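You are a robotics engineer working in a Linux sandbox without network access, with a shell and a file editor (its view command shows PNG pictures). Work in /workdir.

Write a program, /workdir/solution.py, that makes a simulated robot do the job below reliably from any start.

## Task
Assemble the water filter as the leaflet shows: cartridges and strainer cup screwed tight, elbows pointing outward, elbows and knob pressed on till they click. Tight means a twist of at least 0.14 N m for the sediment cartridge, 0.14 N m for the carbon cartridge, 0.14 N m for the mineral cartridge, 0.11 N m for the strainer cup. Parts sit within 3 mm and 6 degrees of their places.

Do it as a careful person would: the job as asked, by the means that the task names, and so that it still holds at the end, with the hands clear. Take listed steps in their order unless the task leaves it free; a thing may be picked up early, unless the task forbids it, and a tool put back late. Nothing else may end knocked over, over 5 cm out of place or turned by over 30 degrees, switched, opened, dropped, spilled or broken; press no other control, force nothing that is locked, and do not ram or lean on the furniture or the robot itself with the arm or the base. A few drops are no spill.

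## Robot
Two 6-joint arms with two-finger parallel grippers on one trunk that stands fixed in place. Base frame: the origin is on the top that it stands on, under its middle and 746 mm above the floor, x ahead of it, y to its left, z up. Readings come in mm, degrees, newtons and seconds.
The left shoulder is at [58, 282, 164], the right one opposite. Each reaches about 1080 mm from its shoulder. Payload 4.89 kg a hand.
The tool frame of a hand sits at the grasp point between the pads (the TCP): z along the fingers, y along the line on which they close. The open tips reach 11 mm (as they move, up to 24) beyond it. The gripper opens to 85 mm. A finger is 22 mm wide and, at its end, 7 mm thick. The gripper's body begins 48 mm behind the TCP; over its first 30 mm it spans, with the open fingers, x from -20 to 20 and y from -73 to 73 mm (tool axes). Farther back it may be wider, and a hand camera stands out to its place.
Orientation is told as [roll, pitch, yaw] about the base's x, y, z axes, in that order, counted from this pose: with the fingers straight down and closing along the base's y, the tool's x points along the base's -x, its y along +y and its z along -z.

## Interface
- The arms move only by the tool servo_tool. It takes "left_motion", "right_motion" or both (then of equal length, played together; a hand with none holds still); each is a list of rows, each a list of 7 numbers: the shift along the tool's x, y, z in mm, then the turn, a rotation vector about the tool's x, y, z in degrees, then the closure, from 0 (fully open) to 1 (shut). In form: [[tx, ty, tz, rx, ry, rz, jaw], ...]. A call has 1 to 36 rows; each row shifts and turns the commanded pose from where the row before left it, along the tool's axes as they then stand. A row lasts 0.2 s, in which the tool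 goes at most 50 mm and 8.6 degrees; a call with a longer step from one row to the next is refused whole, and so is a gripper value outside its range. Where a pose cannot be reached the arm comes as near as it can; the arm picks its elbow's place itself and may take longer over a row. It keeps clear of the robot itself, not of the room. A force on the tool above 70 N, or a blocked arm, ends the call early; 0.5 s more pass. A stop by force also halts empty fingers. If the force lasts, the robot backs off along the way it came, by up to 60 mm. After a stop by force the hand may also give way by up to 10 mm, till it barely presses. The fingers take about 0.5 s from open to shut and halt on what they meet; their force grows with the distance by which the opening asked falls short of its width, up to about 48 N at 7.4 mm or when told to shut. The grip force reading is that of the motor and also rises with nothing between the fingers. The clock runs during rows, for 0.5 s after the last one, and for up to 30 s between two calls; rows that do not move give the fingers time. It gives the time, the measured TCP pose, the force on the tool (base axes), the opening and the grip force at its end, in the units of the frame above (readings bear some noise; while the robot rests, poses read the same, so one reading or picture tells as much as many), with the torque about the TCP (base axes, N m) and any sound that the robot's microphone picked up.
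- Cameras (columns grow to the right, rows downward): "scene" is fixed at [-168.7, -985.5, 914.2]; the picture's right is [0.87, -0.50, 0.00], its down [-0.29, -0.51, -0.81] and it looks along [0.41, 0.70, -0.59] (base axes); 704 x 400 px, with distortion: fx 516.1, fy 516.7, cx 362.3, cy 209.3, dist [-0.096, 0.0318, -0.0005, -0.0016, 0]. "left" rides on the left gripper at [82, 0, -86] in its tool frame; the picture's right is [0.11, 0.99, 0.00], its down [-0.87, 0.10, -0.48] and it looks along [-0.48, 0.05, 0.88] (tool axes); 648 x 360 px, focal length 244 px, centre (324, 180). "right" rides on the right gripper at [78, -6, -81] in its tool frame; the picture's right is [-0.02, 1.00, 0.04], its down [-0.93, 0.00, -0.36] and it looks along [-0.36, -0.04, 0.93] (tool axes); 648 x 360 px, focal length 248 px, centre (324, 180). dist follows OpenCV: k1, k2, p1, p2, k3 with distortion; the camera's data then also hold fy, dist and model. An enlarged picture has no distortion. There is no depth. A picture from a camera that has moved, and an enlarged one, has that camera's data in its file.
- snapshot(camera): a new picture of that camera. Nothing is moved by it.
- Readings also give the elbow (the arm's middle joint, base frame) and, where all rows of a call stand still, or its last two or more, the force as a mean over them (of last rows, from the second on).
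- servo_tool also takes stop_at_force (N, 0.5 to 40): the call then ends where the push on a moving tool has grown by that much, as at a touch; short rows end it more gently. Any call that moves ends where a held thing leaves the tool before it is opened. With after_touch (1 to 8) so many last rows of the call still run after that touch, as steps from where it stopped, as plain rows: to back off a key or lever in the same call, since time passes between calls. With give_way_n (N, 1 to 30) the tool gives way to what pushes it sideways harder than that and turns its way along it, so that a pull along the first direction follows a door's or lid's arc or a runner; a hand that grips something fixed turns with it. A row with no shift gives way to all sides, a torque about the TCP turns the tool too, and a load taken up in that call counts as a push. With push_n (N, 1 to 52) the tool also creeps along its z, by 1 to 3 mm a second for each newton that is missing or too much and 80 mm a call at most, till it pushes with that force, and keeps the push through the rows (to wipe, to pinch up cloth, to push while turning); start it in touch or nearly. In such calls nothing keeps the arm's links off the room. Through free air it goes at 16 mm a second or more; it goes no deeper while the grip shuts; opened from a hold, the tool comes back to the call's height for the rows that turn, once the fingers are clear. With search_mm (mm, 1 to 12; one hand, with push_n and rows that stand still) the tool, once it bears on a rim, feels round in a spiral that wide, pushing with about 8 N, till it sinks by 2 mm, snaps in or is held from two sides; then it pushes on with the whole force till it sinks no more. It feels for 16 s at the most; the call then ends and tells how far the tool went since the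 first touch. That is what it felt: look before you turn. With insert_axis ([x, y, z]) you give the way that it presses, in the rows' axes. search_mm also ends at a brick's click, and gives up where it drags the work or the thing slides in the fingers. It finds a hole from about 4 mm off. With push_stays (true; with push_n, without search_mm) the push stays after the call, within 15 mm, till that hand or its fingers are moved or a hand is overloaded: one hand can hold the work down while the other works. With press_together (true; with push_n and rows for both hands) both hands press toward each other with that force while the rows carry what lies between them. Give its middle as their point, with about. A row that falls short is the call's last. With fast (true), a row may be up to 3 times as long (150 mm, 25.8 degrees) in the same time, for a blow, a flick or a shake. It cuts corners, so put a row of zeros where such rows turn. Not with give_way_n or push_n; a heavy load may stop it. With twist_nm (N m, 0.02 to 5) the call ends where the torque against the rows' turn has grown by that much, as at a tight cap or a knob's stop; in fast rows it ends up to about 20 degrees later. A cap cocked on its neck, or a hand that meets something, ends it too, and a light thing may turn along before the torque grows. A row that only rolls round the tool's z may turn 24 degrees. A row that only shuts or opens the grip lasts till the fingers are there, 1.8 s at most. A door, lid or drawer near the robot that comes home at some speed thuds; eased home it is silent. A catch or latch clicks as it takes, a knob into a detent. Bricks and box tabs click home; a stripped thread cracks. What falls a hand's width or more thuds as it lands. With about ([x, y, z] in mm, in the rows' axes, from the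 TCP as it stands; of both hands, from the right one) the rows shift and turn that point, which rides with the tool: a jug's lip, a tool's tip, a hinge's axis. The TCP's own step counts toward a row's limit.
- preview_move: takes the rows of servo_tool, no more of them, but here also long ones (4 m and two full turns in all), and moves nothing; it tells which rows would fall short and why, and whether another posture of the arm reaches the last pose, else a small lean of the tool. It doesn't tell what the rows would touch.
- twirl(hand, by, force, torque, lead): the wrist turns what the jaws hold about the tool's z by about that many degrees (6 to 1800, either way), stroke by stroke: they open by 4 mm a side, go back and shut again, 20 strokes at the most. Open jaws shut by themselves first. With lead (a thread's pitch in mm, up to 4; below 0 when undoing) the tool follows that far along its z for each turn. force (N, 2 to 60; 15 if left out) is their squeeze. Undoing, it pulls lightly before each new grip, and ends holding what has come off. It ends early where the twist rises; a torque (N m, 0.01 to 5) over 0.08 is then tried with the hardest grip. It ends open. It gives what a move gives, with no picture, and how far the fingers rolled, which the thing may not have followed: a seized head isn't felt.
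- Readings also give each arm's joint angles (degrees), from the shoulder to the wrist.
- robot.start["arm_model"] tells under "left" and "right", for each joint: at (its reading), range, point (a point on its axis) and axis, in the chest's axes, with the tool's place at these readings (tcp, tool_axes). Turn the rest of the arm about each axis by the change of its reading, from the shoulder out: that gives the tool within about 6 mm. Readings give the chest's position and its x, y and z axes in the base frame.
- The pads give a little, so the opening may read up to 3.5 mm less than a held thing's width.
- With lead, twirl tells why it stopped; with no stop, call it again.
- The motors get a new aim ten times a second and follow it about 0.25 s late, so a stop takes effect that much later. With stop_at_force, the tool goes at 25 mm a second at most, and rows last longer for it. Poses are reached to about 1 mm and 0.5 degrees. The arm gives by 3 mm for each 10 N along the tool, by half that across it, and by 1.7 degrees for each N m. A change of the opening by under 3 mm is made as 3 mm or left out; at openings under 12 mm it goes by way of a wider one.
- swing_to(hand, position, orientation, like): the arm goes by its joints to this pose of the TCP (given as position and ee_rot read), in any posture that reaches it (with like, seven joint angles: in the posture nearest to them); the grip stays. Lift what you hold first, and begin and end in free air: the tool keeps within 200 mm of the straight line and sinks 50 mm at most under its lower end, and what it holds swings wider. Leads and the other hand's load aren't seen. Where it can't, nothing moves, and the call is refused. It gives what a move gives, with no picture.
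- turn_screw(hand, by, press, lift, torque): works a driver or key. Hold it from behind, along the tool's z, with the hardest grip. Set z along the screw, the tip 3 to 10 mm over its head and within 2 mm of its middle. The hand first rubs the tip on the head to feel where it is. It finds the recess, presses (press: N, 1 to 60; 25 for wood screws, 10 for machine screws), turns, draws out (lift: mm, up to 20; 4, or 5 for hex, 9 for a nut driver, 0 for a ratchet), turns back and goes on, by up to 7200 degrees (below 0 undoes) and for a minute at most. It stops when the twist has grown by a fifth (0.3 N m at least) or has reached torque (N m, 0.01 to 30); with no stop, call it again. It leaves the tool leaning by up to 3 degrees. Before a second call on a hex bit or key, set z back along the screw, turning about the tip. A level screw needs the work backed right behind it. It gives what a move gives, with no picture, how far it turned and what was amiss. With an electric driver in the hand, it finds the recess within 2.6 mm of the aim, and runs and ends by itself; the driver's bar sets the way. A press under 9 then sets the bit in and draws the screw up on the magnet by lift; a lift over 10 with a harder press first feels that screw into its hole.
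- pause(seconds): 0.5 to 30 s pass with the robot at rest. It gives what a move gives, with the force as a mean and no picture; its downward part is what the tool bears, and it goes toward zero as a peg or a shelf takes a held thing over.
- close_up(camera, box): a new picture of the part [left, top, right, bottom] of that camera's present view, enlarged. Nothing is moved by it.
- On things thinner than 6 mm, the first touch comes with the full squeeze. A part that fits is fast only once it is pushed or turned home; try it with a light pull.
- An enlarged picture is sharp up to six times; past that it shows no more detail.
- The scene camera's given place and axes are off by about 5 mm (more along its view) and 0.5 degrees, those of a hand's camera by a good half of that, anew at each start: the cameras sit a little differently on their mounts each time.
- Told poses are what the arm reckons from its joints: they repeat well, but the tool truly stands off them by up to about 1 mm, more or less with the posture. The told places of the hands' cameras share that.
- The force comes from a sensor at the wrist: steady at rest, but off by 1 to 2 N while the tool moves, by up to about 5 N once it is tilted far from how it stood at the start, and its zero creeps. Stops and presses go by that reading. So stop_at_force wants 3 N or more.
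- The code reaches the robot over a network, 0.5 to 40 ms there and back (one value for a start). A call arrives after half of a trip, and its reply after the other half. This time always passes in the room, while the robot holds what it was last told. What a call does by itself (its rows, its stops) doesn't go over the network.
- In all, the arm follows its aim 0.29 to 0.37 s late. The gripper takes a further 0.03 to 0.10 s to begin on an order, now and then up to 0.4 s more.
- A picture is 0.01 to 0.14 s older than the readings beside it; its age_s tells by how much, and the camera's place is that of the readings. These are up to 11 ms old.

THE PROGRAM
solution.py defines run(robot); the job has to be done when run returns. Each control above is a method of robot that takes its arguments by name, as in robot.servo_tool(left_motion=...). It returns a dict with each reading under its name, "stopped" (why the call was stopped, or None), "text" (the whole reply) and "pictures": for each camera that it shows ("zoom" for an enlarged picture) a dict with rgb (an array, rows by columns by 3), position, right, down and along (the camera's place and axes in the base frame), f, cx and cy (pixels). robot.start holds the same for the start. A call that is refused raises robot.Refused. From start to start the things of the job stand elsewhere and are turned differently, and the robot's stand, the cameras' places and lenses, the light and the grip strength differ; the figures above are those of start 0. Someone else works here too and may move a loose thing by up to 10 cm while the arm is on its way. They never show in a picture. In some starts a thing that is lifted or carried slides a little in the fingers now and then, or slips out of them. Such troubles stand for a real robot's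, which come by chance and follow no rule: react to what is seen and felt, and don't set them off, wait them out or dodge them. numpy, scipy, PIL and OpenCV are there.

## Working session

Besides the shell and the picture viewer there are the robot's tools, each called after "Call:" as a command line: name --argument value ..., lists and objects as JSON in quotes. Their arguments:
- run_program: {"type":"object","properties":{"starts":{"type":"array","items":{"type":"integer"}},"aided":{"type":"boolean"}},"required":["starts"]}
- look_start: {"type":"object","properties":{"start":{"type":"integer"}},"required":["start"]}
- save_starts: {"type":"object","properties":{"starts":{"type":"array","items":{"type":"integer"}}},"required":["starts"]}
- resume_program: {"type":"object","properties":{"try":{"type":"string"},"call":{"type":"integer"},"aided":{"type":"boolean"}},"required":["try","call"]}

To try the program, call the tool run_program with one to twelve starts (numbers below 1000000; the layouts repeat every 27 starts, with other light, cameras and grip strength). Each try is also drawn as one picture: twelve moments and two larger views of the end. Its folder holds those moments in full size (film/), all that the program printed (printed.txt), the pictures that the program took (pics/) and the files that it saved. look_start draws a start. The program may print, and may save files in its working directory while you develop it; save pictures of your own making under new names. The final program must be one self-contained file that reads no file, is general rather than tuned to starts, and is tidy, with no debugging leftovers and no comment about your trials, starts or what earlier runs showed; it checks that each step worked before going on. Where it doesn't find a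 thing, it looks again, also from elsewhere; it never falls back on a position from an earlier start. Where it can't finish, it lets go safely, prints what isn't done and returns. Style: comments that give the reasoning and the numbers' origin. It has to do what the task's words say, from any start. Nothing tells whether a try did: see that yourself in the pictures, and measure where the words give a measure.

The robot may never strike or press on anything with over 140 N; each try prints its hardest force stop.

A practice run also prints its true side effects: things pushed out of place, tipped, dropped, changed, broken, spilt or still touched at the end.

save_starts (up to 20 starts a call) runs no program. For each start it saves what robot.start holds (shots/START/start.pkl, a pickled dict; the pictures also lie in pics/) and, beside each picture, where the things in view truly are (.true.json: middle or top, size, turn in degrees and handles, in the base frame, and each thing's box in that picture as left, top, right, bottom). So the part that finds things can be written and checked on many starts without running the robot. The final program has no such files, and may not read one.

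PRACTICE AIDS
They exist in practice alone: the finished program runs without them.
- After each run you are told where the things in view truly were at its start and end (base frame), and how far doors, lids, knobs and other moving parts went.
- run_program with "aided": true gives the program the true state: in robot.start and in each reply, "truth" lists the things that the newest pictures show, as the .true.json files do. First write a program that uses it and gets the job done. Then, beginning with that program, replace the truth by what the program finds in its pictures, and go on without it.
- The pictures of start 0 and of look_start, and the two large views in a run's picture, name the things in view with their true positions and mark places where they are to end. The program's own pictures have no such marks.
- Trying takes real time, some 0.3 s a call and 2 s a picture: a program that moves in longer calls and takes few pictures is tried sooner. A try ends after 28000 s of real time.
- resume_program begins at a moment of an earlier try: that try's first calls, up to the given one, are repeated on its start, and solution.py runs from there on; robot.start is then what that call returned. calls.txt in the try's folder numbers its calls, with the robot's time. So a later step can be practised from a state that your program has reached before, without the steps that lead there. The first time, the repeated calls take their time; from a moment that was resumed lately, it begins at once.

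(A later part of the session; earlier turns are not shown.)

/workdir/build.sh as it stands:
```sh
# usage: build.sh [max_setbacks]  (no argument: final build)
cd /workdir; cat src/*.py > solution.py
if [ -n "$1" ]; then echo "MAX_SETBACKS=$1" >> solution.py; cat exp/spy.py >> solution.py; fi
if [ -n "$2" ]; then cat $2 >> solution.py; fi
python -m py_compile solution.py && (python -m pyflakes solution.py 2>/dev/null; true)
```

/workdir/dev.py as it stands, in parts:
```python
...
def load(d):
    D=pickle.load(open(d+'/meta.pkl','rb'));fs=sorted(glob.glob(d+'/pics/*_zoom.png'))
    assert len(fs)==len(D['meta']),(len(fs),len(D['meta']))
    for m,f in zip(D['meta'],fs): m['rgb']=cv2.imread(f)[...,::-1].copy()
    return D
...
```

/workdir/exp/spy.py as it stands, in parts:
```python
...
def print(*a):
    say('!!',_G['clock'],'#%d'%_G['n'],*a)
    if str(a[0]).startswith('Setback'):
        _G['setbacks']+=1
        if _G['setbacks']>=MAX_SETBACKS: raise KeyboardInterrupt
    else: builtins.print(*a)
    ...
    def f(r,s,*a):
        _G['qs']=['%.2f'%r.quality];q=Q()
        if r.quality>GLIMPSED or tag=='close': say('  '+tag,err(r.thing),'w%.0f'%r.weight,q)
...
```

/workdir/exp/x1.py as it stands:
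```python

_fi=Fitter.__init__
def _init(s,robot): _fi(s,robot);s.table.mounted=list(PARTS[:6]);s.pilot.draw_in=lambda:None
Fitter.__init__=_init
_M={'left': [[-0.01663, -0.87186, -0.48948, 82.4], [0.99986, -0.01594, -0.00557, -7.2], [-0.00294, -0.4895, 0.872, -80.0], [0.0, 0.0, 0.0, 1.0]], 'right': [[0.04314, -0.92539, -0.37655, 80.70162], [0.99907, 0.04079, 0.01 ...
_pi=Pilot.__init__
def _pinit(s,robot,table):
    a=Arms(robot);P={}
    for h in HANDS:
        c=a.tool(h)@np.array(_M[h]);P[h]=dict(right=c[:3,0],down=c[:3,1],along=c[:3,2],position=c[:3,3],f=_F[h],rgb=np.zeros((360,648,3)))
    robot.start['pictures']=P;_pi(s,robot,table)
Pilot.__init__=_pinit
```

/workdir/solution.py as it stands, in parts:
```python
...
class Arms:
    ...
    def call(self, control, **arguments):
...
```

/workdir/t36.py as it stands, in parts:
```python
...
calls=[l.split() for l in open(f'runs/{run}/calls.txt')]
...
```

View /workdir/runs/043_start584/film.png

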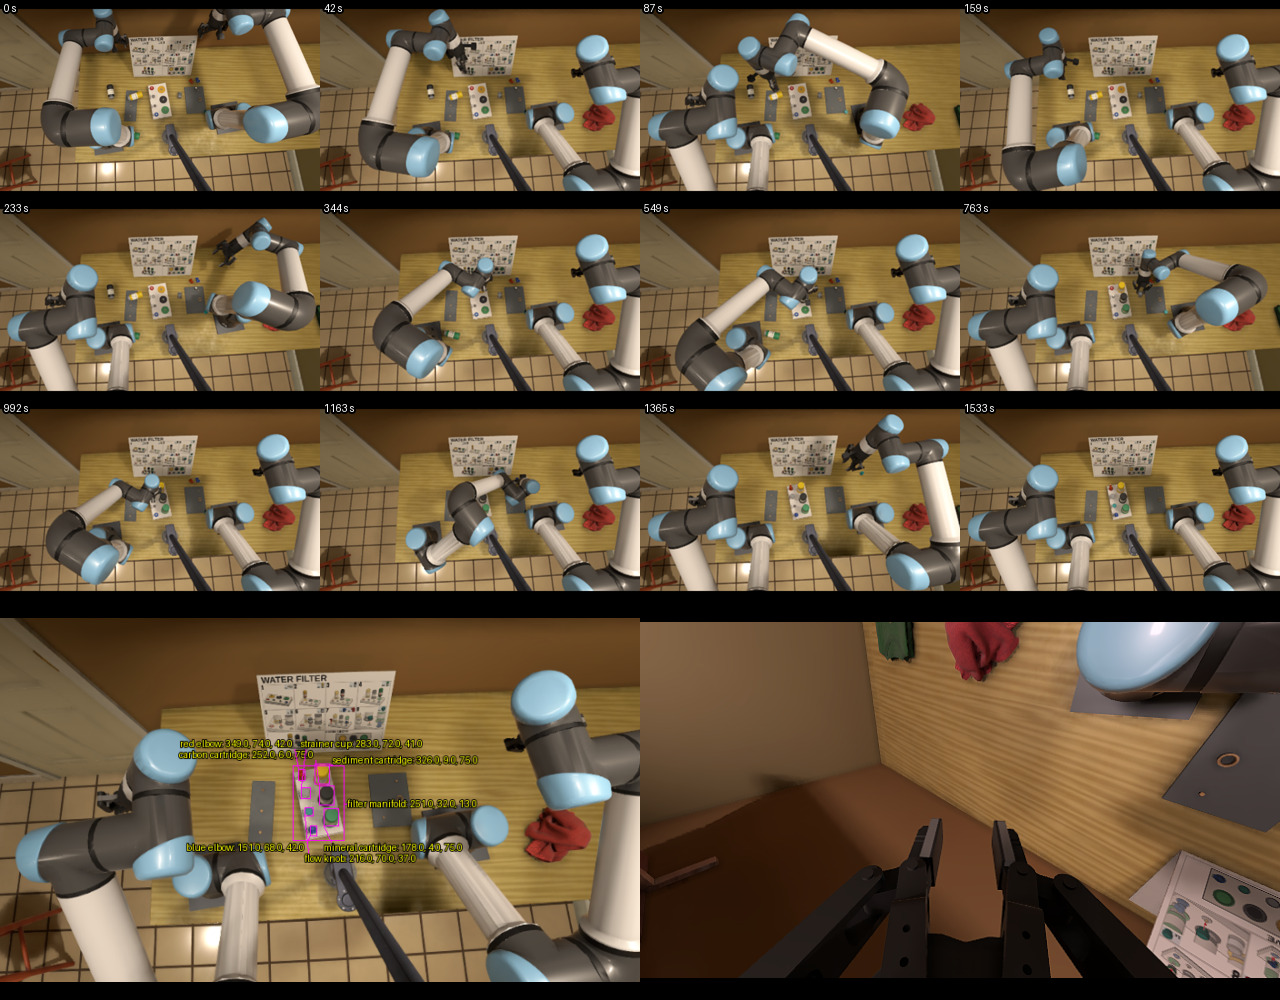

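```bash
cd /workdir; cat src/35_room.py src/60_arms.py src/65_pilot.py
```

```text
# ---------------------------------------------------------------------------
# Keeping clear: what one arm must not meet, and ways round it
# ---------------------------------------------------------------------------

SELF_MARGIN = 22.0  # preview_move reports a shortfall from about this near to the other links
LINK_MARGIN = 10.0  # the rims of the wrist's housings stand out of the capsules by this much
TALLEST = 135.0  # the top of a large cartridge that stands on its board
CRUISE = TALLEST + 55  # for the TCP, so that the fingers pass above that at any slant
CEILING = 765.0  # a shelf hangs on the wall from about 780 mm up


def resting_joints(swivel=0.0):
    """Folded back over its own foot with the hand turned outward, an arm leaves the table free."""
    return np.array([swivel, -45.0, 105.0, 60.0, 128.0, 0.0])


def mast():
    """The post between the arms, with its bracket and the mast that leans back from it."""
    return [drum(pose(), 64, -20, 60), drum(pose(), 50, 0, 110),
            block(pose(), (-120, -37, 85), (76, 37, 122)),
            rod(np.array([15.0, 0, 110]), np.array([-220.0, 0, 820]), 42)]


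def feet():
    """The arms' feet on their plates."""
    places = [pose(place=MIRROR[hand] @ ARM_ROOT * [1, 1, 0]) for hand in HANDS]
    return [solid for place in places for solid in (
        drum(place, 64 + SELF_MARGIN, 0, 250), drum(place, 78 + SELF_MARGIN, 0, 50),
        block(place, (-100, -100, -20), (100, 100, 2)))]


class Room:
    """What stands round one arm: the things on the table, the robot and the other arm."""

    def __init__(self, hand, things, lenses, other_joints):
        self.hand, self.lens, other = hand, lenses[hand], OTHER[hand]
        tool = tool_pose(other, other_joints)
        other_arm = [rod(*link) for link in arm_links(other, other_joints)]
        other_arm += [block(tool, low, high)
                      for low, high, _ in gripper_boxes(FULL_OPENING, lenses[other])]
        other_arm.append(drum(tool, 40, -200, -96))
        fixed = mast() + [solid.placed(pose(), padding=SELF_MARGIN) for solid in other_arm]
        shelf = block(pose(), (250, -FAR, CEILING), (FAR, FAR, FAR))
        self.obstacles = Obstacles(things + fixed + feet() + [shelf])
        # The shoulder swings round low enough to meet a standing cartridge, but never the table.
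        self.by_shoulder = Obstacles([solid for solid in things if solid.half[0] < FAR] + fixed)
        self.grippers, self.gaps = {}, {}

    def gripper(self, opening):
        key = round(opening * 2) / 2
        if key not in self.grippers:
            self.grippers[key] = gripper_points(key, self.lens)
        return self.grippers[key]

    def gap(self, joints, opening, load=None):
        """The least room left round arm, gripper and load (balls in the tool's axes). The robot
        guards its own links, so a little room beyond their margin counts threefold."""
        if joints is None:
            return -FAR
        links, tool = arm_links(self.hand, joints), tool_pose(self.hand, joints)
        own_arm = [rod(a, b, radius + SELF_MARGIN) for a, b, radius in links[:4]]
        gap = min(self.by_shoulder.gap(link_balls(links[:3])),
                  self.obstacles.gap(link_balls(links[3:])) - LINK_MARGIN,
                  3 * Obstacles(own_arm[:2]).gap(link_balls(links[4:])))
        if gap < -SELF_MARGIN:
            return gap
        gripper, own_arm = self.gripper(opening), Obstacles(own_arm)
        fingers = gripper[:, 3] == 0
        for group in (gripper[fingers], gripper[~fingers], load):
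            if group is not None:
                balls = np.c_[carry(tool, group[:, :3]), group[:, 3]]
                gap = min(gap, self.obstacles.gap(balls, max(gap, 0)), 3 * own_arm.gap(balls, 10))
        return gap

    def gap_at(self, tool, opening):
        key = (*tool[:3, :3].round(2).flat, *tool[:3, 3].round(1), round(opening * 2))
        if key not in self.gaps:
            self.gaps[key] = self.gap(joints_for(self.hand, tool), opening)
        return self.gaps[key]

    def leg_is_clear(self, start, goal, opening, load):
        """Whether turning the joints evenly from start to goal keeps 12 mm of room, which covers
        the corners that the arm cuts. Near an end that has less, that end's room has to do."""
        ends = [tool_pose(self.hand, joints) for joints in (start, goal)]
        length = (np.linalg.norm(ends[1][:3, 3] - ends[0][:3, 3])
                  + 2.5 * np.abs(goal - start).max())  # a degree moves the camera about 2.5 mm
        first, last = (min(self.gap(joints, opening, load), 12) - 1 for joints in (start, goal))
        shares = spaced(0, 1, 18 / max(length, 1))[1:-1]
        return all(self.gap(start + share * (goal - start), opening, load)
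                   >= min(12, first + 0.05 * share * length, last + 0.05 * (1 - share) * length)
                   for share in np.r_[shares[::4], np.delete(shares, np.s_[::4])])

    def raised(self, joints, height, opening, load):
        """The joints once the tool has risen straight to this height, or as far as is free."""
        tool, least = tool_pose(self.hand, joints), min(self.gap(joints, opening, load), 12) - 1
        for rise in spaced(0, max(height - tool[2, 3], 0), 25)[1:]:
            above = joints_for(self.hand, shifted(tool, rise * Z))
            if self.gap(above, opening, load) < least:
                break
            joints = above
        return joints

    def detours(self, start, goal, opening, load):
        """Grows a tree of random legs from each end, none lower than the ends, till they join."""
        def nearest(tree, joints):
            return min(tree, key=lambda branch: np.linalg.norm(branch[-1] - joints))

        lowest = min(tool_pose(self.hand, joints)[2, 3] for joints in (start, goal))
        dice, trees = np.random.default_rng(0), ([[start]], [[goal]])
        for spread, side in zip(np.linspace(10, 45, 400), itertools.cycle((0, 1))):
            aim = start + dice.uniform(0, 1, 6) * (goal - start) + dice.normal(0, spread, 6)
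            branch = nearest(trees[side], aim)
            tool = tool_pose(self.hand, spaced(branch[-1], aim, 45)[1])
            tip = joints_for(self.hand, tool)
            if (tool[2, 3] > lowest - 20 and self.gap(tip, opening, load) > 12
                    and self.leg_is_clear(branch[-1], tip, opening, load)):
                trees[side].append([*branch, tip])
                rest = nearest(trees[1 - side], tip)
                if self.leg_is_clear(tip, rest[-1], opening, load):
                    yield [*branch, tip, *reversed(rest)][::-1 if side else 1]

    def routes(self, start, goal, opening, load=None):
        """Ways from start to goal, as joint waypoints. Since a part may have been moved unseen, an
        empty hand passes above them all. A load goes as low as it can, so as not to fall far."""
        ends = np.array([tool_pose(self.hand, joints)[:3, 3] for joints in (start, goal)])
        if math.dist(*ends) < 60 and self.leg_is_clear(start, goal, opening, load):
            yield [start, goal]
        lowest, tops = max(ends[:, 2].min(), CRUISE if load is None else 0), [(start, goal)]
        for height in lowest + np.arange(0, 201, 40):
            a, b = (self.raised(joints, height, opening, load) for joints in tops[-1])
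            if not all(self.leg_is_clear(*leg, opening, load) for leg in ((start, a), (b, goal))):
                break
            tops.append((a, b))
            if self.leg_is_clear(a, b, opening, load):
                yield [start, a, b, goal]
        for way in self.detours(*tops[:3][-1], opening, load):
            yield [start, *way, goal]


# ---------------------------------------------------------------------------
# Driving the arms
# ---------------------------------------------------------------------------

ROWS_PER_CALL = 36
SHARPEST_ZOOM = 6
STIFFNESS = 3.3  # N for each mm that the arm gives along the tool
TOUCH, BUMP = 4.0, 8.0  # N, meant and unmeant; the reading wanders by up to 2 while the tool moves


class Setback(Exception):
    """A step did not work out; the caller gets clear, looks again and retries."""


class NoWay(Setback):
    """A hand can't get to a pose. Nothing has moved."""


class Arms:
    """The robot's controls and its latest readings."""

    def __init__(self, robot):
        self.robot = robot
        self.readings = dict(robot.start)
        self.clicks = 0  # heard so far
        self.asked_opening = {hand: min(self.opening(hand), FULL_OPENING) for hand in HANDS}

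    def call(self, control, **arguments):
        try:
            reply = getattr(self.robot, control)(**arguments)
        except self.robot.Refused as refusal:
            raise Setback(f"{control} was refused: {refusal}") from refusal
        self.readings.update(reply)
        self.clicks += bool(re.search("heard:.*(snap|click)", reply["text"]))
        return reply

    @staticmethod
    def expect_free(reply):
        if reply["stopped"]:
            raise Setback(reply["stopped"])

    def tool(self, hand):
        turn = Rotation.from_euler("xyz", self.readings[f"{hand}_ee_rot"], degrees=True)
        return pose(turn.as_matrix() @ DOWN, self.readings[f"{hand}_position"])

    def joints(self, hand):
        """Reckoned from the pose where that works, since the angles read to 0.1 degree only."""
        joints = joints_for(hand, self.tool(hand))
        return np.delete(self.readings[f"{hand}_joint angles"], 2) if joints is None else joints

    def opening(self, hand):
        return self.readings[f"{hand}_gripper_width"]

    def force(self, hand):
        return np.array(self.readings[f"{hand}_contact_force"])

    def torque(self, hand):
        return np.array(self.readings[f"{hand}_torque"])

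    def rows(self, hand, poses):
        jaw = float(np.clip(1 - self.asked_opening[hand] / FULL_OPENING, 0, 1))
        steps = [inverse(a) @ b for a, b in zip(poses, poses[1:])]
        return [np.r_[step[:3, 3], turn_vector(step[:3, :3]), jaw].tolist() for step in steps]

    def follow(self, hand, poses, still=2, **options):
        """Goes through the poses, the first being the present one. Rows are steps from the pose
        last commanded, so a few still rows let the arm settle till its reading equals that."""
        rows = self.rows(hand, list(poses) + [poses[-1]] * still)
        reply = {"stopped": None}
        for first in range(0, len(rows), ROWS_PER_CALL):
            motion = {f"{hand}_motion": rows[first:first + ROWS_PER_CALL]}
            reply = self.call("servo_tool", **motion, **options)
            if reply["stopped"]:
                break
        return reply

    def line(self, hand, goal, step=20.0, turn=6.0, **options):
        """Straight to a pose, by at most `step` mm and `turn` degrees a row."""
        return self.follow(hand, straight(self.tool(hand), goal, step, turn), **options)

    def shift(self, hand, by, step=20.0, **options):
        return self.line(hand, shifted(self.tool(hand), by), step, **options)

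    def jaws(self, hand, opening):
        self.asked_opening[hand] = min(opening, FULL_OPENING)
        return self.follow(hand, [self.tool(hand)])

    def reaches(self, hand, poses):
        """Whether the robot itself holds these poses, taken in turn from here, to be in reach."""
        picks = np.unique(np.linspace(0, len(poses) - 1, ROWS_PER_CALL).round().astype(int))
        rows = self.rows(hand, [self.tool(hand)] + [poses[i] for i in picks])
        return "fall short" not in self.call("preview_move", **{f"{hand}_motion": rows})["text"]


def poses_along(hand, way, step=42.0, turn=8.0):
    """Tool poses a row apart along joint waypoints. The first and last row of each leg are
    halved, so that the arm neither jerks its load nor cuts the corner."""
    poses = [tool_pose(hand, way[0])]
    for start, goal in zip(way, way[1:]):
        shares = np.linspace(0, 1, 61)
        fine = [tool_pose(hand, start + share * (goal - start)) for share in shares]
        steps = [inverse(a) @ b for a, b in zip(fine, fine[1:])]
        used = np.cumsum([0] + [max(np.linalg.norm(s[:3, 3]) / step,
                                    np.linalg.norm(turn_vector(s[:3, :3])) / turn) for s in steps])
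        if used[-1] > 1e-3:
            marks = spaced(0, used[-1], 1)
            marks = np.unique(np.r_[marks[1:], marks[1] / 2, used[-1] - marks[1] / 2])
            poses += [tool_pose(hand, start + share * (goal - start))
                      for share in np.interp(marks, used, shares)]
    return poses


class Pilot(Arms):
    """Takes the hands from place to place, round what is on the table."""

    def __init__(self, robot, table):
        super().__init__(robot)
        self.table = table
        pictures = robot.start["pictures"]
        self.cameras = {hand: Camera(pictures[hand], self.tool(hand)) for hand in HANDS}
        self.lenses = {hand: self.cameras[hand].mount[:3, 3].copy() for hand in HANDS}

    def room(self, hand, without=None, margin=0.0):
        things = self.table.obstacles(without, margin)
        return Room(hand, things, self.lenses, self.joints(OTHER[hand]))

    def draw_in(self):
        """The hands start out by the wall. They rise above the leaflet and come straight back."""
        for hand in HANDS:
            tool = self.tool(hand)
            tool[2, 3] = max(tool[2, 3], 330)
            self.line(hand, tool)
            tool[:2, 3] = 400, SIDE[hand] * 270
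            self.line(hand, tool, step=40)

    def travel(self, hand, goal, held=None):
        """Brings the tool to a pose; among the things, it comes down by feel. A held part is told
        in the tool's frame."""
        joints, room = joints_for(hand, goal), self.room(hand, held and held.shape)
        ways = [] if joints is None else room.routes(self.joints(hand), joints, self.opening(hand),
                                                     held and held.balls())
        way = next((way for way in itertools.islice(ways, 8)
                    if self.reaches(hand, poses_along(hand, way))), None)
        if way is None:
            raise NoWay(f"the {hand} hand finds no way")
        if held or goal[2, 3] < CRUISE - 20:
            flight, descent = poses_along(hand, way[:-1]), poses_along(hand, way[-2:], step=12)
            self.expect_free(self.follow(hand, flight, still=0))
            self.expect_free(self.follow(hand, descent, stop_at_force=BUMP))
        else:
            self.expect_free(self.follow(hand, poses_along(hand, way), still=3))

    def park(self, hand, swivel=0):
        if np.abs(self.joints(hand) - resting_joints(swivel)).max() > 2:
            self.travel(hand, tool_pose(hand, resting_joints(swivel)))

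    def make_way_for(self, hand, swivel=0):
        """Parks the other arm; if this one is in its way, this one first."""
        try:
            self.park(OTHER[hand], swivel)
        except NoWay:
            self.park(hand)
            self.park(OTHER[hand], swivel)

    def aim(self, hand, eye, target, yaw):
        """Brings the camera to about this place, with the target in the part of its picture that
        the fingers leave free. Tells whether there was a way."""
        mount, sight = self.cameras[hand].mount, unit(np.subtract(target, eye))
        for nearer, more in itertools.product((0, 30, 60), (0, 15, -15, 30, -30, 60, -60)):
            turn = rot(Z, yaw + more) @ DOWN
            turn = turn_onto(turn @ mount[:3, :3] @ [0, -0.21, 1], sight) @ turn
            goal = pose(turn, eye + nearer * sight - turn @ mount[:3, 3])
            if self.room(hand).gap_at(goal, self.opening(hand)) > 5:
                with contextlib.suppress(NoWay):
                    self.travel(hand, goal)
                    return True
        return False

    def photograph(self, hand, points, grain):
        """A view of these points at `grain` mm a pixel, made of as many close-ups as that takes."""
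        camera, tool, other = self.cameras[hand], self.tool(hand), OTHER[hand]
        local = carry(inverse(tool @ camera.mount), points)
        pixels = local[:, :2] / np.maximum(local[:, 2:], 1) * camera.focal + camera.size / 2
        low, high = np.clip([pixels.min(axis=0), pixels.max(axis=0)], 0, camera.size)
        tile = camera.size / np.clip(local[:, 2].mean() / camera.focal / grain, 1, SHARPEST_ZOOM)
        pitch = tile - 2  # tiles overlap by two pixels
        counts = np.maximum(np.ceil((high - low - 2) / pitch), 1)
        corners = (low + high - 2 - counts * pitch) / 2 + pitch * lattice(*map(np.arange, counts))
        boxes = [np.r_[corner, corner + tile] for corner in corners.clip(0, camera.size - tile)]
        pictures = [self.call("close_up", camera=hand, box=box.tolist())["pictures"]["zoom"]
                    for box in np.round(boxes, 2)]
        links = arm_links(hand, self.joints(hand))[:4] + arm_links(other, self.joints(other))
        fingers = gripper_boxes(self.opening(hand), self.lenses[hand])[:-1]
        blockers = [block(tool, low, high) for low, high, _ in fingers]
        return View(pictures, tool, camera, blockers + [rod(*link) for link in links])
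```

```bash
cd /workdir; awk 'NF>4' runs/043_start584/calls.txt | head -20; cat runs/043_start584/printed.txt; ls runs/043_start584 runs/043_start584/film; cat exp/spy.py; cat mkres.py; cat replay.py | head -60
```

```text
Setback: stopped in row 6 (left hand): the held thing left the tool; the commanded pose is now the measured one.
The filter is assembled.
runs/043_start584:
calls.txt
film
film.png
pics
printed.txt
solution.py

runs/043_start584/film:
00_0s.png
01_42s.png
02_87s.png
03_159s.png
04_233s.png
05_344s.png
06_549s.png
07_763s.png
08_992s.png
09_1163s.png
10_1365s.png
11_1533s.png


# ---- dev logging ----
import time,pickle,traceback,builtins
np.set_printoptions(precision=1,suppress=True,linewidth=200)
_log=open('log.txt','w');_G=dict(truth={},clock=0,n=0,pics=0,views=[],setbacks=0,t0=time.time())
def say(*a): builtins.print(*a,file=_log);_log.flush()
def print(*a):
    say('!!',_G['clock'],'#%d'%_G['n'],*a)
    if str(a[0]).startswith('Setback'):
        _G['setbacks']+=1
        if _G['setbacks']>=MAX_SETBACKS: raise KeyboardInterrupt
    else: builtins.print(*a)
def V(x): return '['+' '.join('%.1f'%v for v in x)+']'
def wrap(cls,name,before=None,after=None):
    f=getattr(cls,name)
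    def g(*a,**k):
        if before: before(*a,**k)
        r=f(*a,**k)
        if after: after(r,*a,**k)
        return r
    setattr(cls,name,g)
_STD=('clock','left_','right_','chest','left j','right j','head pan')
def _call(r,s,control,**k):
    _G['n']+=1;_G['clock']=r.get('clock',_G['clock'])
    if r.get('pictures'): _G['truth'].update({t['name']:t for t in r.get('truth') or []})
    if control=='close_up':
        _G['pics']+=1;_G.setdefault('tiles',[]).append(dict({a:b for a,b in r['pictures']['zoom'].items() if a!='rgb'},i=_G['pics']-1))
    elif control=='preview_move':
        if 'fall short' in r['text']: say('    PREVIEW',r['text'][:200])
    else:
        h='left' if 'left_motion' in k else 'right';o={a:b for a,b in k.items() if 'motion' not in a}
        say('    #%d %.0f %s n%d'%(_G['n'],r['clock'],h[0],len(k.get(h+'_motion',[]))),*['%s=%s'%(a[:4],b) for a,b in o.items()],V(r[h+'_position']),V(r[h+'_ee_rot']),'F'+V(r[h+'_contact_force']),'Mz%.2f'%r[h+'_torque'][2],'w%.1f/%.0f'%(r[h+'_gripper_width'],r[h+'_grip_force']),(r['stopped'] or '').replace('the force on the tool changed by as much as was asked','F').split('; the c')[0].split('hand)')[-1][:130],*[l[:150] for l in r['text'].split('\n') if l and not l.startswith(_STD) and l!=r['stopped'] and 'mean' not in l])
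wrap(Arms,'call',after=_call)
def _photo(v,s,hand,points,grain):
    tag=[f.name for f in traceback.extract_stack() if f.name not in('g','<listcomp>','_photo','confirm','tour')][-1]
    _G['views'].append(dict(tag=tag,hand=hand,n=_G['n'],tiles=_G.pop('tiles'),tool=v.tool.copy(),mount=v.camera.mount.copy(),cast=v.camera.cast,blockers=[vars(b) for b in v.blockers],truth=dict(_G['truth']),table={k.name:(t.frame,t.scale) for k,t in s.table.things.items()},mounted=[p.name for p in s.table.mounted],part=_G.get('part'),fits=[]))
wrap(Pilot,'photograph',after=_photo)
def err(t):
    n={'manifold':'filter manifold','leaflet':'water filter leaflet'}.get(t.shape.name,t.shape.name);u=_G['truth'].get(n)
    s='%s %s lean%.1f'%(t.shape.name[:4],V(t.middle()),t.lean())
    if not u: return s+(' yaw%.1f s%.3f'%(heading(t.frame[:3,0]),t.scale) if t.shape not in PARTS else '')
    if t.shape in PARTS: return s+' ERR%s %.1f'%(V(t.middle()+(t.frame[:3,0]*5.4*t.scale if t.shape.spout is not None else 0)-u['centre']),t.lean()-u['tilt'])
    return s+' ERR%s yaw%.1f s%.3f/%.3f'%(V(t.at((0,96*(t.shape is LEAFLET),0))-[*u['centre'][:2],u['foot_top_z'][0]]),wrapped(heading(t.frame[:3,0])-u['yaw']),t.scale,u['size'][0]/264)
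_bf=best_fit
def best_fit(guesses,*a,**k):
    guesses=list(guesses);r=_bf(guesses,*a,**k);_G['q']=r.quality;_G.setdefault('qs',[]).append('%.2f'%r.quality)
    _G['views'][-1]['fits'].append((r.thing.shape.name,guesses[0].frame,r.thing.frame,r.thing.scale,r.quality));return r
def Q(): return 'q'+','.join(_G.pop('qs',[]))+' v%d'%(len(_G['views'])-1)
def _sight(tag):
    def f(r,s,*a):
        _G['qs']=['%.2f'%r.quality];q=Q()
        if r.quality>GLIMPSED or tag=='close': say('  '+tag,err(r.thing),'w%.0f'%r.weight,q)
    return f
wrap(Table,'sight',after=_sight('search'));wrap(Table,'sight_board',after=_sight('search'));wrap(Table,'sight_closely',after=_sight('close'))
wrap(Survey,'carry_out',after=lambda r,s:[say('  MISSING',p.name) for p in(*PARTS,*BOARDS) if p not in s.table.things])
for _n in('find_manifold','calibrate'): wrap(Lookout,_n,after=lambda r,s,*a,_n=_n:say('  '+_n,err(s.table.things[MANIFOLD]),Q()))
wrap(Lookout,'find_leaflet',after=lambda r,s,*a:say('  leaflet',err(s.table.things[LEAFLET]) if LEAFLET in s.table.things else 'MISSING',Q()))
wrap(Survey,'carry_out',before=lambda s:say('SURVEY',_G['clock'],'#%d'%_G['n'],Q()))
wrap(Lookout,'inspect',after=lambda r,s,*a:say('  inspect',err(r),Q()))
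wrap(Lookout,'inspect_hold',after=lambda r,s,h,held,*a,**k:say('  hold',err(r.moved_to(s.pilot.tool(h)@r.frame)),'d'+V(r.frame[:3,3]-held.frame[:3,3])+V(turn_vector(r.frame[:3,:3]@held.frame[:3,:3].T)),Q()))
wrap(Lookout,'inspect_seat',after=lambda r,s,*a:say('  seat',err(r),'misfit'+V(s.table.misfit(r)),Q()))
def _perf(s):
    g,m=s.grip,s.move;t=s.table.things[s.part];_G['part']=s.part.name
    say('MOVE %.0f #%d'%(_G['clock'],_G['n']),s.part.name,m.hand,m.swivel,'mount' if m.kind=='mount' else m.kind+' %s lean %.0f'%(V(m.goal[:3,3]),angle_between(m.goal[:3,2],Z)),'slant %.0f>%.0f w%.1f/%.1f'%(angle_between(g.tool(t.frame)[:3,2],-Z),angle_between(g.tool(m.goal)[:3,2],-Z),g.width,g.opening))
wrap(Handling,'perform',before=_perf)
for _n in('offer','sink'): wrap(Handling,_n,after=lambda r,s,_n=_n:say('  %s above %.1f'%(_n,s.above_seat())))
wrap(Handling,'stroke_poses',after=lambda r,*a:say('  arc',3*len(r[0])-3))
_run=run
def run(robot):
    try: _run(robot)
    except KeyboardInterrupt: pass
    except BaseException: say(traceback.format_exc());builtins.print('CRASH',traceback.format_exc()[-200:])
    say('END',_G['clock'],'real',round(time.time()-_G['t0']),'setbacks',_G['setbacks']);pickle.dump(_G['views'],open('views.pkl','wb'))
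def _dump(s):
    T=s.table;_G.setdefault('tabs',[]).append(dict(n=_G['n'],things={k.name:(t.frame,t.scale) for k,t in T.things.items()},mounted=[p.name for p in T.mounted],lens=s.pilot.lenses,part=s.part.name))
    pickle.dump(_G['tabs'],open('tabs.pkl','wb'))
wrap(Handling,'perform',before=_dump)
wrap(Planner,'has_route',after=lambda r,s,m:r or say('  NOROUTE',m.kind,m.hand,m.swivel))
_tr=Pilot.travel
def _travel(s,*a,**k):
    try: _tr(s,*a,**k)
    except NoWay as e: say('  NOWAY',e,V(a[1][:3,3]));raise
Pilot.travel=_travel
# mkres.py run start n_mounted : snippet that lets the dev build resume in that run
import sys,pickle,numpy as np
from dev import *
S=lib('69');st=pickle.load(open('shots/%s/start.pkl'%sys.argv[1],'rb'))
P=S.Pilot(types.SimpleNamespace(start=st),None)
open('exp/x1.py','w').write('''
_fi=Fitter.__init__
def _init(s,robot): _fi(s,robot);s.table.mounted=list(PARTS[:%s]);s.pilot.draw_in=lambda:None
Fitter.__init__=_init
_M=%r;_F=%r
_pi=Pilot.__init__
def _pinit(s,robot,table):
    a=Arms(robot);P={}
    for h in HANDS:
        c=a.tool(h)@np.array(_M[h]);P[h]=dict(right=c[:3,0],down=c[:3,1],along=c[:3,2],position=c[:3,3],f=_F[h],rgb=np.zeros((360,648,3)))
    robot.start['pictures']=P;_pi(s,robot,table)
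Pilot.__init__=_pinit
'''%(sys.argv[2],{h:c.mount.round(5).tolist() for h,c in P.cameras.items()},{h:float(c.focal) for h,c in P.cameras.items()}))
# replay.py run call : dry run from the table recorded at that call
from drop3 import *
tb=[t for t in pickle.load(open('runs/%s/tabs.pkl'%sys.argv[1],'rb')) if t['n'] in map(int,sys.argv[2:])]
for t in tb:
    T=Table();T.surveyed=True;T.things={SH[k]:Thing(SH[k],*v) for k,v in t['things'].items()};T.mounted=[SH[k] for k in t['mounted']];p=T.loose()[0]
    F=Fitter(Robot());F.table.__dict__=T.__dict__;G['p']=None;G['t']=time.process_time();out('%d'%t['n'])
    try:
        for _ in range(6):
            F.advance(p,0)
            if p in F.table.mounted: out(' ok');break
    except Setback as e: out(' FAIL')
    out('\n')
```

```bash
cd /workdir; python - <<'EOF'
import re
prev=0;out=[]
for l in open('runs/043_start584/calls.txt'):
    n,t,_,c=l.split()[:4]; t=float(t)
    s={'servo_tool':'S','close_up':'c','preview_move':'p'}.get(c,c)
    out.append((f'[{n}@{t:.0f}]' if int(n)%10==0 else '')+(f'S{t-prev:.1f} ' if s=='S' else s)); prev=t
print(''.join(out))
EOF
cat t36.py
```

```text
S1.9 S2.1 S1.3 S1.7 pS3.2 pS3.0 c[10@13]cpS4.1 cpS3.5 ccpS2.9 [20@32]ccpS3.9 cpS2.9 cpS2.9 [30@42]cpS2.3 ccpS4.0 cpS2.5 [40@51]ccpS4.5 cccccc[50@57]pS3.0 ccccccpS2.5 [60@63]ccccccpS4.1 pS5.3 [70@73]cpS3.9 ccpS3.0 ccp[80@84]S3.9 cpS2.9 cpS2.9 cpS2.5 [90@93]cpS2.5 ccccccp[100@99]S2.9 ccccccpS2.3 c[110@102]cccccpS4.1 pS3.3 c[120@140]pS3.9 cpS2.9 cpS4.1 cp[130@159]S4.0 cpS2.9 cpS4.7 cpS4.3 [140@176]cpS2.9 cpS3.7 pS3.3 cp[150@195]S3.9 cpS2.9 cpS4.1 cpS4.0 [160@210]cpS2.9 cpS4.1 cpS3.9 c[170@226]pS2.9 cpS4.1 cpS4.0 cp[180@245]S2.9 cpS4.7 cpS4.5 cpS3.5 [190@263]cpS3.1 S1.3 pS3.7 S5.7 ccS1.5 [200@296]S3.9 S1.9 S2.5 pS4.6 S1.0 ccS1.8 S3.9 [210@314]S1.3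 S2.3 S1.6 pS3.9 S2.2 ccS1.4 S3.9 [220@331]S2.0 S2.5 pS2.3 S1.0 ccccc[230@338]cS1.7 S2.1 S2.2 S6.1 S2.1 S7.9 S5.5 S2.0 S8.3 [240@378]S2.1 S1.7 S7.9 S5.5 S1.2 S4.8 S1.3 S1.3 S1.9 S6.9 [250@411]S1.3 S2.3 ccccS2.3 pS3.5 S1.1 [260@421]ccS1.4 S3.9 S1.9 S2.3 pS5.3 S1.1 c[270@437]cS2.0 S3.9 S1.3 S2.3 S1.5 pS4.8 S2.2 c[280@456]cS1.4 S3.9 S1.9 S2.3 pS2.3 S1.1 cc[290@469]ccccS1.6 S2.1 S2.3 S5.6 S2.1 S7.9 [300@496]S5.5 S1.9 S9.9 S2.1 S1.7 S7.9 S5.5 S1.3 S3.6 S1.3 [310@533]S1.3 S2.0 S7.7 S1.3 S2.3 ccccc[320@549]S2.3 pS6.5 S1.1 ccS1.5 S3.9 S2.0 S2.3 [330@566]pS5.3 S1.5 ccS2.0 S4.1 S1.2 S2.3 S1.6 [340@585]pS4.9 S2.3 ccS1.4 S3.9 S1.3 S2.2 p[350@604]S3.3 S4.3 ccccccS1.6 S2.0 [360@615]S2.3 S6.5 S2.1 S8.0 S5.4 S2.0 S13.1 S2.1 S1.7 S7.9 [370@669]S5.5 S1.9 S3.5 S1.3 S1.3 S1.3 S6.9 S1.3 S2.3 c[380@689]cccpS4.5 S1.5 pS4.3 S4.5 c[390@707]S1.4 S3.9 S1.3 S2.3 pS3.7 S4.4 ccc[400@723]ccS1.6 S2.1 S2.3 S2.6 S1.8 S2.3 cc[410@736]cccS2.6 pS8.0 S1.2 S5.8 cS1.5 [420@759]S3.9 S1.7 S2.5 pS8.0 S1.9 cS2.0 S4.0 S1.2 [430@783]S2.4 pS6.1 S1.3 pS7.9 S1.0 S4.8 cS1.5 [440@811]S3.9 S1.3 S2.2 pS4.7 S1.9 cccc[450@822]cpS3.3 cccccS1.6 S2.1 [460@832]S2.1 S2.6 S7.9 S1.4 S1.7 S3.1 S1.3 S2.1 S1.7 S3.1 [470@858]S1.3 S2.1 S1.7 S3.1 S1.3 S2.1 S1.7 S3.1 S1.3 S2.5 [480@878]S1.7 S3.1 S1.3 S2.5 S1.7 S3.1 S1.3 S2.1 S1.7 S3.1 [490@900]S1.3 S2.1 S1.7 S3.1 S1.3 S3.3 S1.7 S3.1 S1.3 S2.9 [500@922]S1.7 S3.1 S1.3 S2.9 S1.7 S3.1 S1.3 S2.0 S1.8 S3.1 [510@943]S1.2 S2.5 S1.7 S3.1 S1.3 S2.1 S1.7 S3.1 S1.3 S2.1 [520@964]S1.7 S3.1 S1.3 S2.9 S2.1 S3.1 S1.3 S2.2 S1.3 S2.3 [530@985]S1.2 S6.5 S1.3 S2.3 cccccp[540@1002]S5.1 S1.3 pS4.5 S5.4 cS1.5 S3.8 S1.3 S2.3 [550@1022]pS2.6 S2.6 cS1.9 S3.9 S1.3 S2.3 S1.9 p[560@1047]S7.9 S1.7 S5.8 cS1.4 S3.9 S1.3 S2.3 pS4.7 [570@1071]S2.7 cS1.7 S4.1 S1.3 S2.3 S1.5 pS6.7 S4.9 [580@1093]cS1.4 S3.9 S1.5 S2.3 pS4.7 S4.0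 cc[590@1112]cccS1.6 S2.1 S3.3 S1.3 S2.3 cc[600@1122]cccS1.4 S2.9 S2.1 S1.3 S1.3 S1.3 S1.2 [610@1136]S1.9 S1.5 S1.3 cccccpS5.7 [620@1148]S1.3 pS5.5 S4.7 cS1.4 S3.9 S1.7 S2.5 p[630@1174]S5.9 S5.6 cS2.0 S3.8 S1.3 S2.3 S1.3 pS4.3 [640@1199]S4.5 cS1.4 S3.9 S1.3 S2.3 pS4.7 S1.1 c[650@1214]ccccS1.6 S2.0 S1.7 S2.7 S3.3 S1.2 [660@1229]S2.3 cccccS1.4 S2.9 S1.9 S1.3 [670@1238]S1.2 S1.3 S1.3 S1.3 S1.2 S1.9 S1.5 S1.3 cc[680@1248]cccpS5.1 S1.1 pS4.5 S5.3 c[690@1268]S1.4 S3.9 S1.3 S2.3 pS2.5 S1.1 cS1.7 S3.9 [700@1286]S1.3 S2.3 pS6.1 S1.1 pS6.9 S5.2 cS1.4 [710@1314]S3.9 S1.5 S2.5 pS1.6 S1.5 S2.3 pS4.5 c[720@1328]cpS3.9 ccccccp[730@1337]S2.7 ccccccpS2.5 c[740@1340]cccccpS4.1 pS4.1 c[750@1349]cccccpS2.9 ccc[760@1352]cccpS2.3 ccccc[770@1355]cpS2.5 ccccccp[780@1371]S2.9 ccccccpS2.7 c[790@1374]cccccpS3.9 cpS3.9 [800@1385]cpS4.6 cS5.6 pS7.3 S1.1 cS1.4 [810@1409]S3.9 S1.3 S2.5 pS4.5 S2.7 cS1.8 S3.6 S1.3 [820@1429]S2.3 S2.0 pS5.7 S5.9 cS1.4 S3.9 S1.3 S2.3 [830@1452]pS4.5 S2.7 cS1.7 S3.8 S1.3 S2.3 S1.6 p[840@1475]S4.7 S5.2 cS1.4 S3.9 S1.2 S2.4 pS5.1 S3.9 [850@1498]cccccS1.5 S2.1 S3.2 S1.3 S2.3 [860@1509]cccccS1.4 S2.9 S2.2 S1.3 S1.3 [870@1520]S1.3 S1.3 S1.9 S1.5 S1.5 ccccc[880@1528]S2.0 pS4.9 
import sys,json,glob,numpy as np,cv2
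run=sys.argv[1];cx,cy,half=map(float,sys.argv[2:5]);groups=[tuple(map(int,a.split('-'))) for a in sys.argv[5:]]
calls=[l.split() for l in open(f'runs/{run}/calls.txt')]
cl=[int(c[0]) for c in calls if c[3].startswith('close')]
files=sorted(glob.glob(f'runs/{run}/pics/*zoom*.json'),key=lambda f:int(f.split('/')[-1].split('_')[0]))
outs=[]
for a,b in groups:
    ys,xs=np.meshgrid(np.linspace(cy+half,cy-half,420),np.linspace(cx+half,cx-half,420));P=np.stack([xs,ys,0*xs+5],-1)
    out=np.zeros(P.shape,np.uint8)
    for n,f in zip(cl,files):
        if a<=n<=b:
            c=json.load(open(f));im=cv2.imread(glob.glob(f[:-5]+'.[pj][np]g')[0])
            d=P-c['position'];z=d@c['along'];u=(d@c['right'])/z*c['f']+c['cx'];v=(d@c['down'])/z*c['f']+c['cy']
            ok=(z>0)&(u>=0)&(v>=0)&(u<im.shape[1]-1)&(v<im.shape[0]-1)
            out[ok]=cv2.remap(im,u.astype('f4'),v.astype('f4'),1)[ok]
    outs.append((255*(out/255)**.6).astype('u1'))
cv2.imwrite('/tmp/o.png',np.hstack(outs))
```

```bash
cd /workdir; cat > exp/probe.py <<'EOF'
def run(robot):
    s=robot.start
    print(s.get('stopped'),'|',s['clock'],s['left_position'],s['left_ee_rot'],s['left_contact_force'],s['left_joint angles'],s['right_position'],s['right_contact_force'])
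EOF
cp exp/probe.py solution.py
```

```text
(no output)
```

Call:
resume_program --try "043_start584" --call 380

```text
start 584: the program ran to its end; ended at 689 s after 0 calls; force stops 0; side effects: none; picture: runs/044_start584/film.png
truly, at the start (base frame, mm): filter manifold middle [252.0, 28.0, 13.0], turned -180.0 degrees; mesh strainer middle [297.0, -240.0, 13.0], turned -86.0 degrees; sediment cartridge middle [309.0, 190.0, 21.0], turned 9.0 degrees; carbon cartridge middle [373.0, 360.0, 12.0], turned -88.0 degrees; mineral cartridge middle [53.0, 249.0, 12.0], turned -24.0 degrees; strainer cup middle [268.0, -120.0, 6.0], turned 76.0 degrees; red elbow middle [359.0, -227.0, 0.0], turned 126.0 degrees; blue elbow middle [358.0, -275.0, 0.0], turned -93.0 degrees; flow knob middle [119.0, -272.0, 11.0], turned -61.0 degrees; water filter leaflet middle [530.0, -38.0, 123.0], turned -98.0 degrees; cartridge board middle [253.0, 232.0, -2.0], turned -101.0 degrees; fittings board middle [219.0, -223.0, -2.0], turned -96.0 degrees
truly, at the end (base frame, mm): filter manifold middle [252.0, 29.0, 13.0], turned -180.0 degrees; mesh strainer middle [297.0, -240.0, 13.0], turned -86.0 degrees; sediment cartridge middle [326.0, 3.0, 75.0], turned 161.0 degrees; carbon cartridge middle [252.0, 3.0, 75.0], turned -80.0 degrees; mineral cartridge middle [178.0, 2.0, 75.0], turned -20.0 degrees; strainer cup middle [268.0, -120.0, 6.0], turned 76.0 degrees; red elbow middle [359.0, -227.0, 0.0], turned 126.0 degrees; blue elbow middle [358.0, -275.0, 0.0], turned -93.0 degrees; flow knob middle [119.0, -272.0, 11.0], turned -61.0 degrees; fittings board middle [219.0, -223.0, -2.0], turned -96.0 degrees; cartridge board middle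 [253.0, 232.0, -2.0], turned -101.0 degrees; water filter leaflet middle [530.0, -38.0, 123.0], turned -98.0 degrees
None | 689.1 [178.5, 2.5, 191.3] [-0.3, 0.1, -3.3] [0.1, 0.2, -1.5] [56.1, -6.7, 0.0, 119.6, 113.2, 89.8, 52.8] [199.7, -434.8, 470.2] [-0.1, -3.1, -1.5]
```

Call:
resume_program --try "043_start584" --call 539

```text
start 584: the program ran to its end; ended at 1009 s after 0 calls; force stops 2, the hardest at 70 N; side effects: none; picture: runs/045_start584/film.png
truly, at the start (base frame, mm): filter manifold middle [252.0, 28.0, 13.0], turned -180.0 degrees; mesh strainer middle [297.0, -240.0, 13.0], turned -86.0 degrees; sediment cartridge middle [309.0, 190.0, 21.0], turned 9.0 degrees; carbon cartridge middle [373.0, 360.0, 12.0], turned -88.0 degrees; mineral cartridge middle [53.0, 249.0, 12.0], turned -24.0 degrees; strainer cup middle [268.0, -120.0, 6.0], turned 76.0 degrees; red elbow middle [359.0, -227.0, 0.0], turned 126.0 degrees; blue elbow middle [358.0, -275.0, 0.0], turned -93.0 degrees; flow knob middle [119.0, -272.0, 11.0], turned -61.0 degrees; water filter leaflet middle [530.0, -38.0, 123.0], turned -98.0 degrees; cartridge board middle [253.0, 232.0, -2.0], turned -101.0 degrees; fittings board middle [219.0, -223.0, -2.0], turned -96.0 degrees
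truly, at the end (base frame, mm): filter manifold middle [267.0, 29.0, 13.0], turned 176.0 degrees; mesh strainer middle [303.0, 66.0, 36.0], turned -129.0 degrees; sediment cartridge middle [339.0, -2.0, 75.0], turned 157.0 degrees; carbon cartridge middle [265.0, 3.0, 75.0], turned -84.0 degrees; mineral cartridge middle [191.0, 8.0, 75.0], turned -24.0 degrees; strainer cup middle [469.0, -373.0, 6.0], turned -86.0 degrees; red elbow middle [359.0, -227.0, 0.0], turned 126.0 degrees; blue elbow middle [358.0, -275.0, 0.0], turned -93.0 degrees; flow knob middle [119.0, -272.0, 11.0], turned -61.0 degrees; cartridge board middle [253.0, 232.0, -2.0], turned -101.0 degrees; water filter leaflet middle [530.0, -38.0, 123.0], turned -98.0 degrees; fittings board middle [219.0, -223.0, -2.0], turned -96.0 degrees
None | 1008.8 [276.3, 91.8, 106.4] [-0.1, 0.4, 70.6] [0.7, -0.2, -0.3] [36.4, -5.8, 0.0, 133.3, 127.7, 89.6, 107.0] [239.2, -431.7, 187.0] [0.3, -1.1, -0.1]
```

```bash
cd /workdir; sh build.sh; cmp solution.py old/solution_v10.py && echo restored; awk '{d=$2-p;p=$2; if($1>=438&&$1<=540) printf "%d:%s%.1f ",$1,substr($4,1,1),d}' runs/043_start584/calls.txt; echo; cat > t44.py <<'EOF'
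# t44.py run call... : montage of the pictures taken at these calls
import sys,json,glob,numpy as np,cv2
run=sys.argv[1]
calls=[l.split() for l in open(f'runs/{run}/calls.txt')]
cl=[int(c[0]) for c in calls if c[3].startswith('close')]
files=sorted(glob.glob(f'runs/{run}/pics/*zoom*.json'),key=lambda f:int(f.split('/')[-1].split('_')[0]))
ims=[]
for n in map(int,sys.argv[2:]):
    i=cl.index(n) if n>0 else n;f=files[i];c=json.load(open(f));im=cv2.imread(glob.glob(f[:-5]+'.[pj][np]g')[0]);im=cv2.resize(im,(540,300))
    cv2.putText(im,str(cl[i]),(5,20),0,.7,(0,255,255),2);ims.append(im);print(cl[i],np.round(c['position']))
while len(ims)%3: ims.append(0*ims[0])
cv2.imwrite('/tmp/o.png',np.vstack([np.hstack(ims[i:i+3]) for i in range(0,len(ims),3)]))
EOF
grep close runs/043_start584/calls.txt | awk '$1>380{printf "%d ",$1}'; ls runs/043_start584/pics | wc -l; grep -c close runs/043_start584/calls.txt
```

```text
restored
438:c0.0 439:s1.5 440:s3.9 441:s1.3 442:s2.2 443:p0.3 444:s4.7 445:s1.9 446:c0.0 447:c0.1 448:c0.0 449:c0.1 450:c0.3 451:p0.2 452:s3.3 453:c0.1 454:c0.4 455:c0.0 456:c0.0 457:c0.1 458:s1.6 459:s2.1 460:s2.1 461:s2.6 462:s7.9 463:s1.4 464:s1.7 465:s3.1 466:s1.3 467:s2.1 468:s1.7 469:s3.1 470:s1.3 471:s2.1 472:s1.7 473:s3.1 474:s1.3 475:s2.1 476:s1.7 477:s3.1 478:s1.3 479:s2.5 480:s1.7 481:s3.1 482:s1.3 483:s2.5 484:s1.7 485:s3.1 486:s1.3 487:s2.1 488:s1.7 489:s3.1 490:s1.3 491:s2.1 492:s1.7 493:s3.1 494:s1.3 495:s3.3 496:s1.7 497:s3.1 498:s1.3 499:s2.9 500:s1.7 501:s3.1 502:s1.3 503:s2.9 504:s1.7 505:s3.1 506:s1.3 507:s2.0 508:s1.8 509:s3.1 510:s1.2 511:s2.5 512:s1.7 513:s3.1 514:s1.3 515:s2.1 516:s1.7 517:s3.1 518:s1.3 519:s2.1 520:s1.7 521:s3.1 522:s1.3 523:s2.9 524:s2.1 525:s3.1 526:s1.3 527:s2.2 528:s1.3 529:s2.3 530:s1.2 531:s6.5 532:s1.3 533:s2.3 534:c0.0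 535:c0.0 536:c0.1 537:c0.0 538:c0.3 539:p1.4 540:s5.1 
381 382 389 397 398 399 400 401 408 409 410 411 412 418 426 438 446 447 448 449 450 453 454 455 456 457 534 535 536 537 538 545 553 563 571 580 588 589 590 591 592 598 599 600 601 602 613 614 615 616 617 624 632 641 649 650 651 652 653 661 662 663 664 665 678 679 680 681 682 689 697 708 719 720 723 724 725 726 727 728 731 732 733 734 735 736 739 740 741 742 743 744 749 750 751 752 753 754 757 758 759 760 761 762 765 766 767 768 769 770 773 774 775 776 777 778 781 782 783 784 785 786 789 790 791 792 793 794 797 800 803 808 816 825 833 842 850 851 852 853 854 860 861 862 863 864 875 876 877 878 879 570
282
```

Call:
save_starts --starts '[584]'

```text
shots/584: start.pkl, pics/000_scene.true.json, pics/000_right.true.json, pics/000_left.true.json
```

```bash
cd /workdir; cat runs/*/log.txt | grep -E "^    #" | sed -E 's/.*w-?[0-9.]+\/-?[0-9]+ ?//' | sed -E 's/[0-9.]+/N/g' | cut -c1-130 | sort | uniq -c | sort -rn | head -40
```

```text
  27805 
   1100 : F
    484 : the torque grew by the amount asked
    334  stops so far: N, the hardest at N N
    151  heard: snap
    122  hardest press of base, trunk or arm so far: N N stops so far: N
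     72  head pan, tilt: [-N, N]
     25 : the held thing left the tool
     20 : F stops so far: N, the hardest at N N
     10 : it sank and bears again, or is held from two sides the left tool went since the first touch: [-N, N, -N]
      9 : it sank and bears again, or is held from two sides the right tool went since the first touch: [-N, -N, -N]
      9 : F hardest press of base, trunk or arm so far: N N stops so far: N
      7 : the held thing left the tool heard: thud
      6 : it sank and bears again, or is held from two sides the right tool went since the first touch: [N, -N, -N]
      6  heard: snap stops so far: N, the hardest at N N
      5 : the force on the tool passed its limit at N N (the readings are from after the stop) stops so far: N, the hardest at N N
      4 stopped in row N (left hand): the force on the tool changed by as much as was asked; the c
      4 : it sank and bears again, or is held from two sides the left tool went since the first touch: [N, N, N]
      4 : it sank and bears again, or is held from two sides the left tool went since the first touch: [-N, N, N]
      3 : it sank and bears again, or is held from two sides the right tool went since the first touch: [-N, N, -N]
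      3  the left tool went since the first touch: [-N, N, -N]
      3  heard: snap hardest press of base, trunk or arm so far: N N stops so far: N
      2 stopped in row N (right hand): the force on the tool changed by as much as was asked; the
      2 stopped in row N (left hand): it sank and bears again, or is held from two sides; the comm the left tool went since the first touc
      2 : the force on the tool passed its limit at N N (the readings are from after the stop) heard: snap stops so far: N, the hardest at
      2 : it sank and bears again, or is held from two sides the right tool went since the first touch: [N, N, -N]
      2 : it sank and bears again, or is held from two sides the left tool went since the first touch: [N, N, -N]
      2 : it sank and bears again, or is held from two sides the left tool went since the first touch: [-N, -N, N]
      2 : it sank and bears again, or is held from two sides the left tool went since the first touch: [-N, -N, -N]
      2  the left upper arm leant on something, up to N N
      2  left hand out of reach, approached as far as the arm can: row N (row N: the arm would meet the other arm; short by N mm and N deg
      1 stopped in row N (left hand): the force on the tool changed by as much as was asked; the c head pan, tilt: [-N, N]
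      1 : the arm was blocked (forearm on something outside) the left forearm leant on something, up to N N hardest press of base, trunk o
      1 : it sank and bears again, or is held from two sides the right tool went since the first touch: [-N, -N, -N] hardest press of base
      1 : it sank and bears again, or is held from two sides the left tool went since the first touch: [N, -N, -N]
      1  the right tool went since the first touch: [-N, -N, -N]
      1  the left tool went since the first touch: [-N, N, N]
      1  left hand out of reach, approached as far as the arm can: row N (row N: joint N at its end (N is at the shoulder); short by N mm 
```

```bash
cd /workdir; python t44.py 043_start584 453 454 534 538 588 598 602 617 649 661 665 682 850 864 879
```

```text
453 [278. 146. 192.]
454 [278. 146. 192.]
534 [284. 148. 215.]
538 [284. 148. 215.]
588 [356.  -7. 191.]
598 [354.  -8. 212.]
602 [354.  -8. 212.]
617 [355.  -8. 213.]
649 [141. 147. 194.]
661 [137. 148. 216.]
665 [137. 148. 216.]
682 [136. 148. 216.]
850 [212. 150. 187.]
864 [212. 152. 205.]
879 [212. 152. 206.]
```

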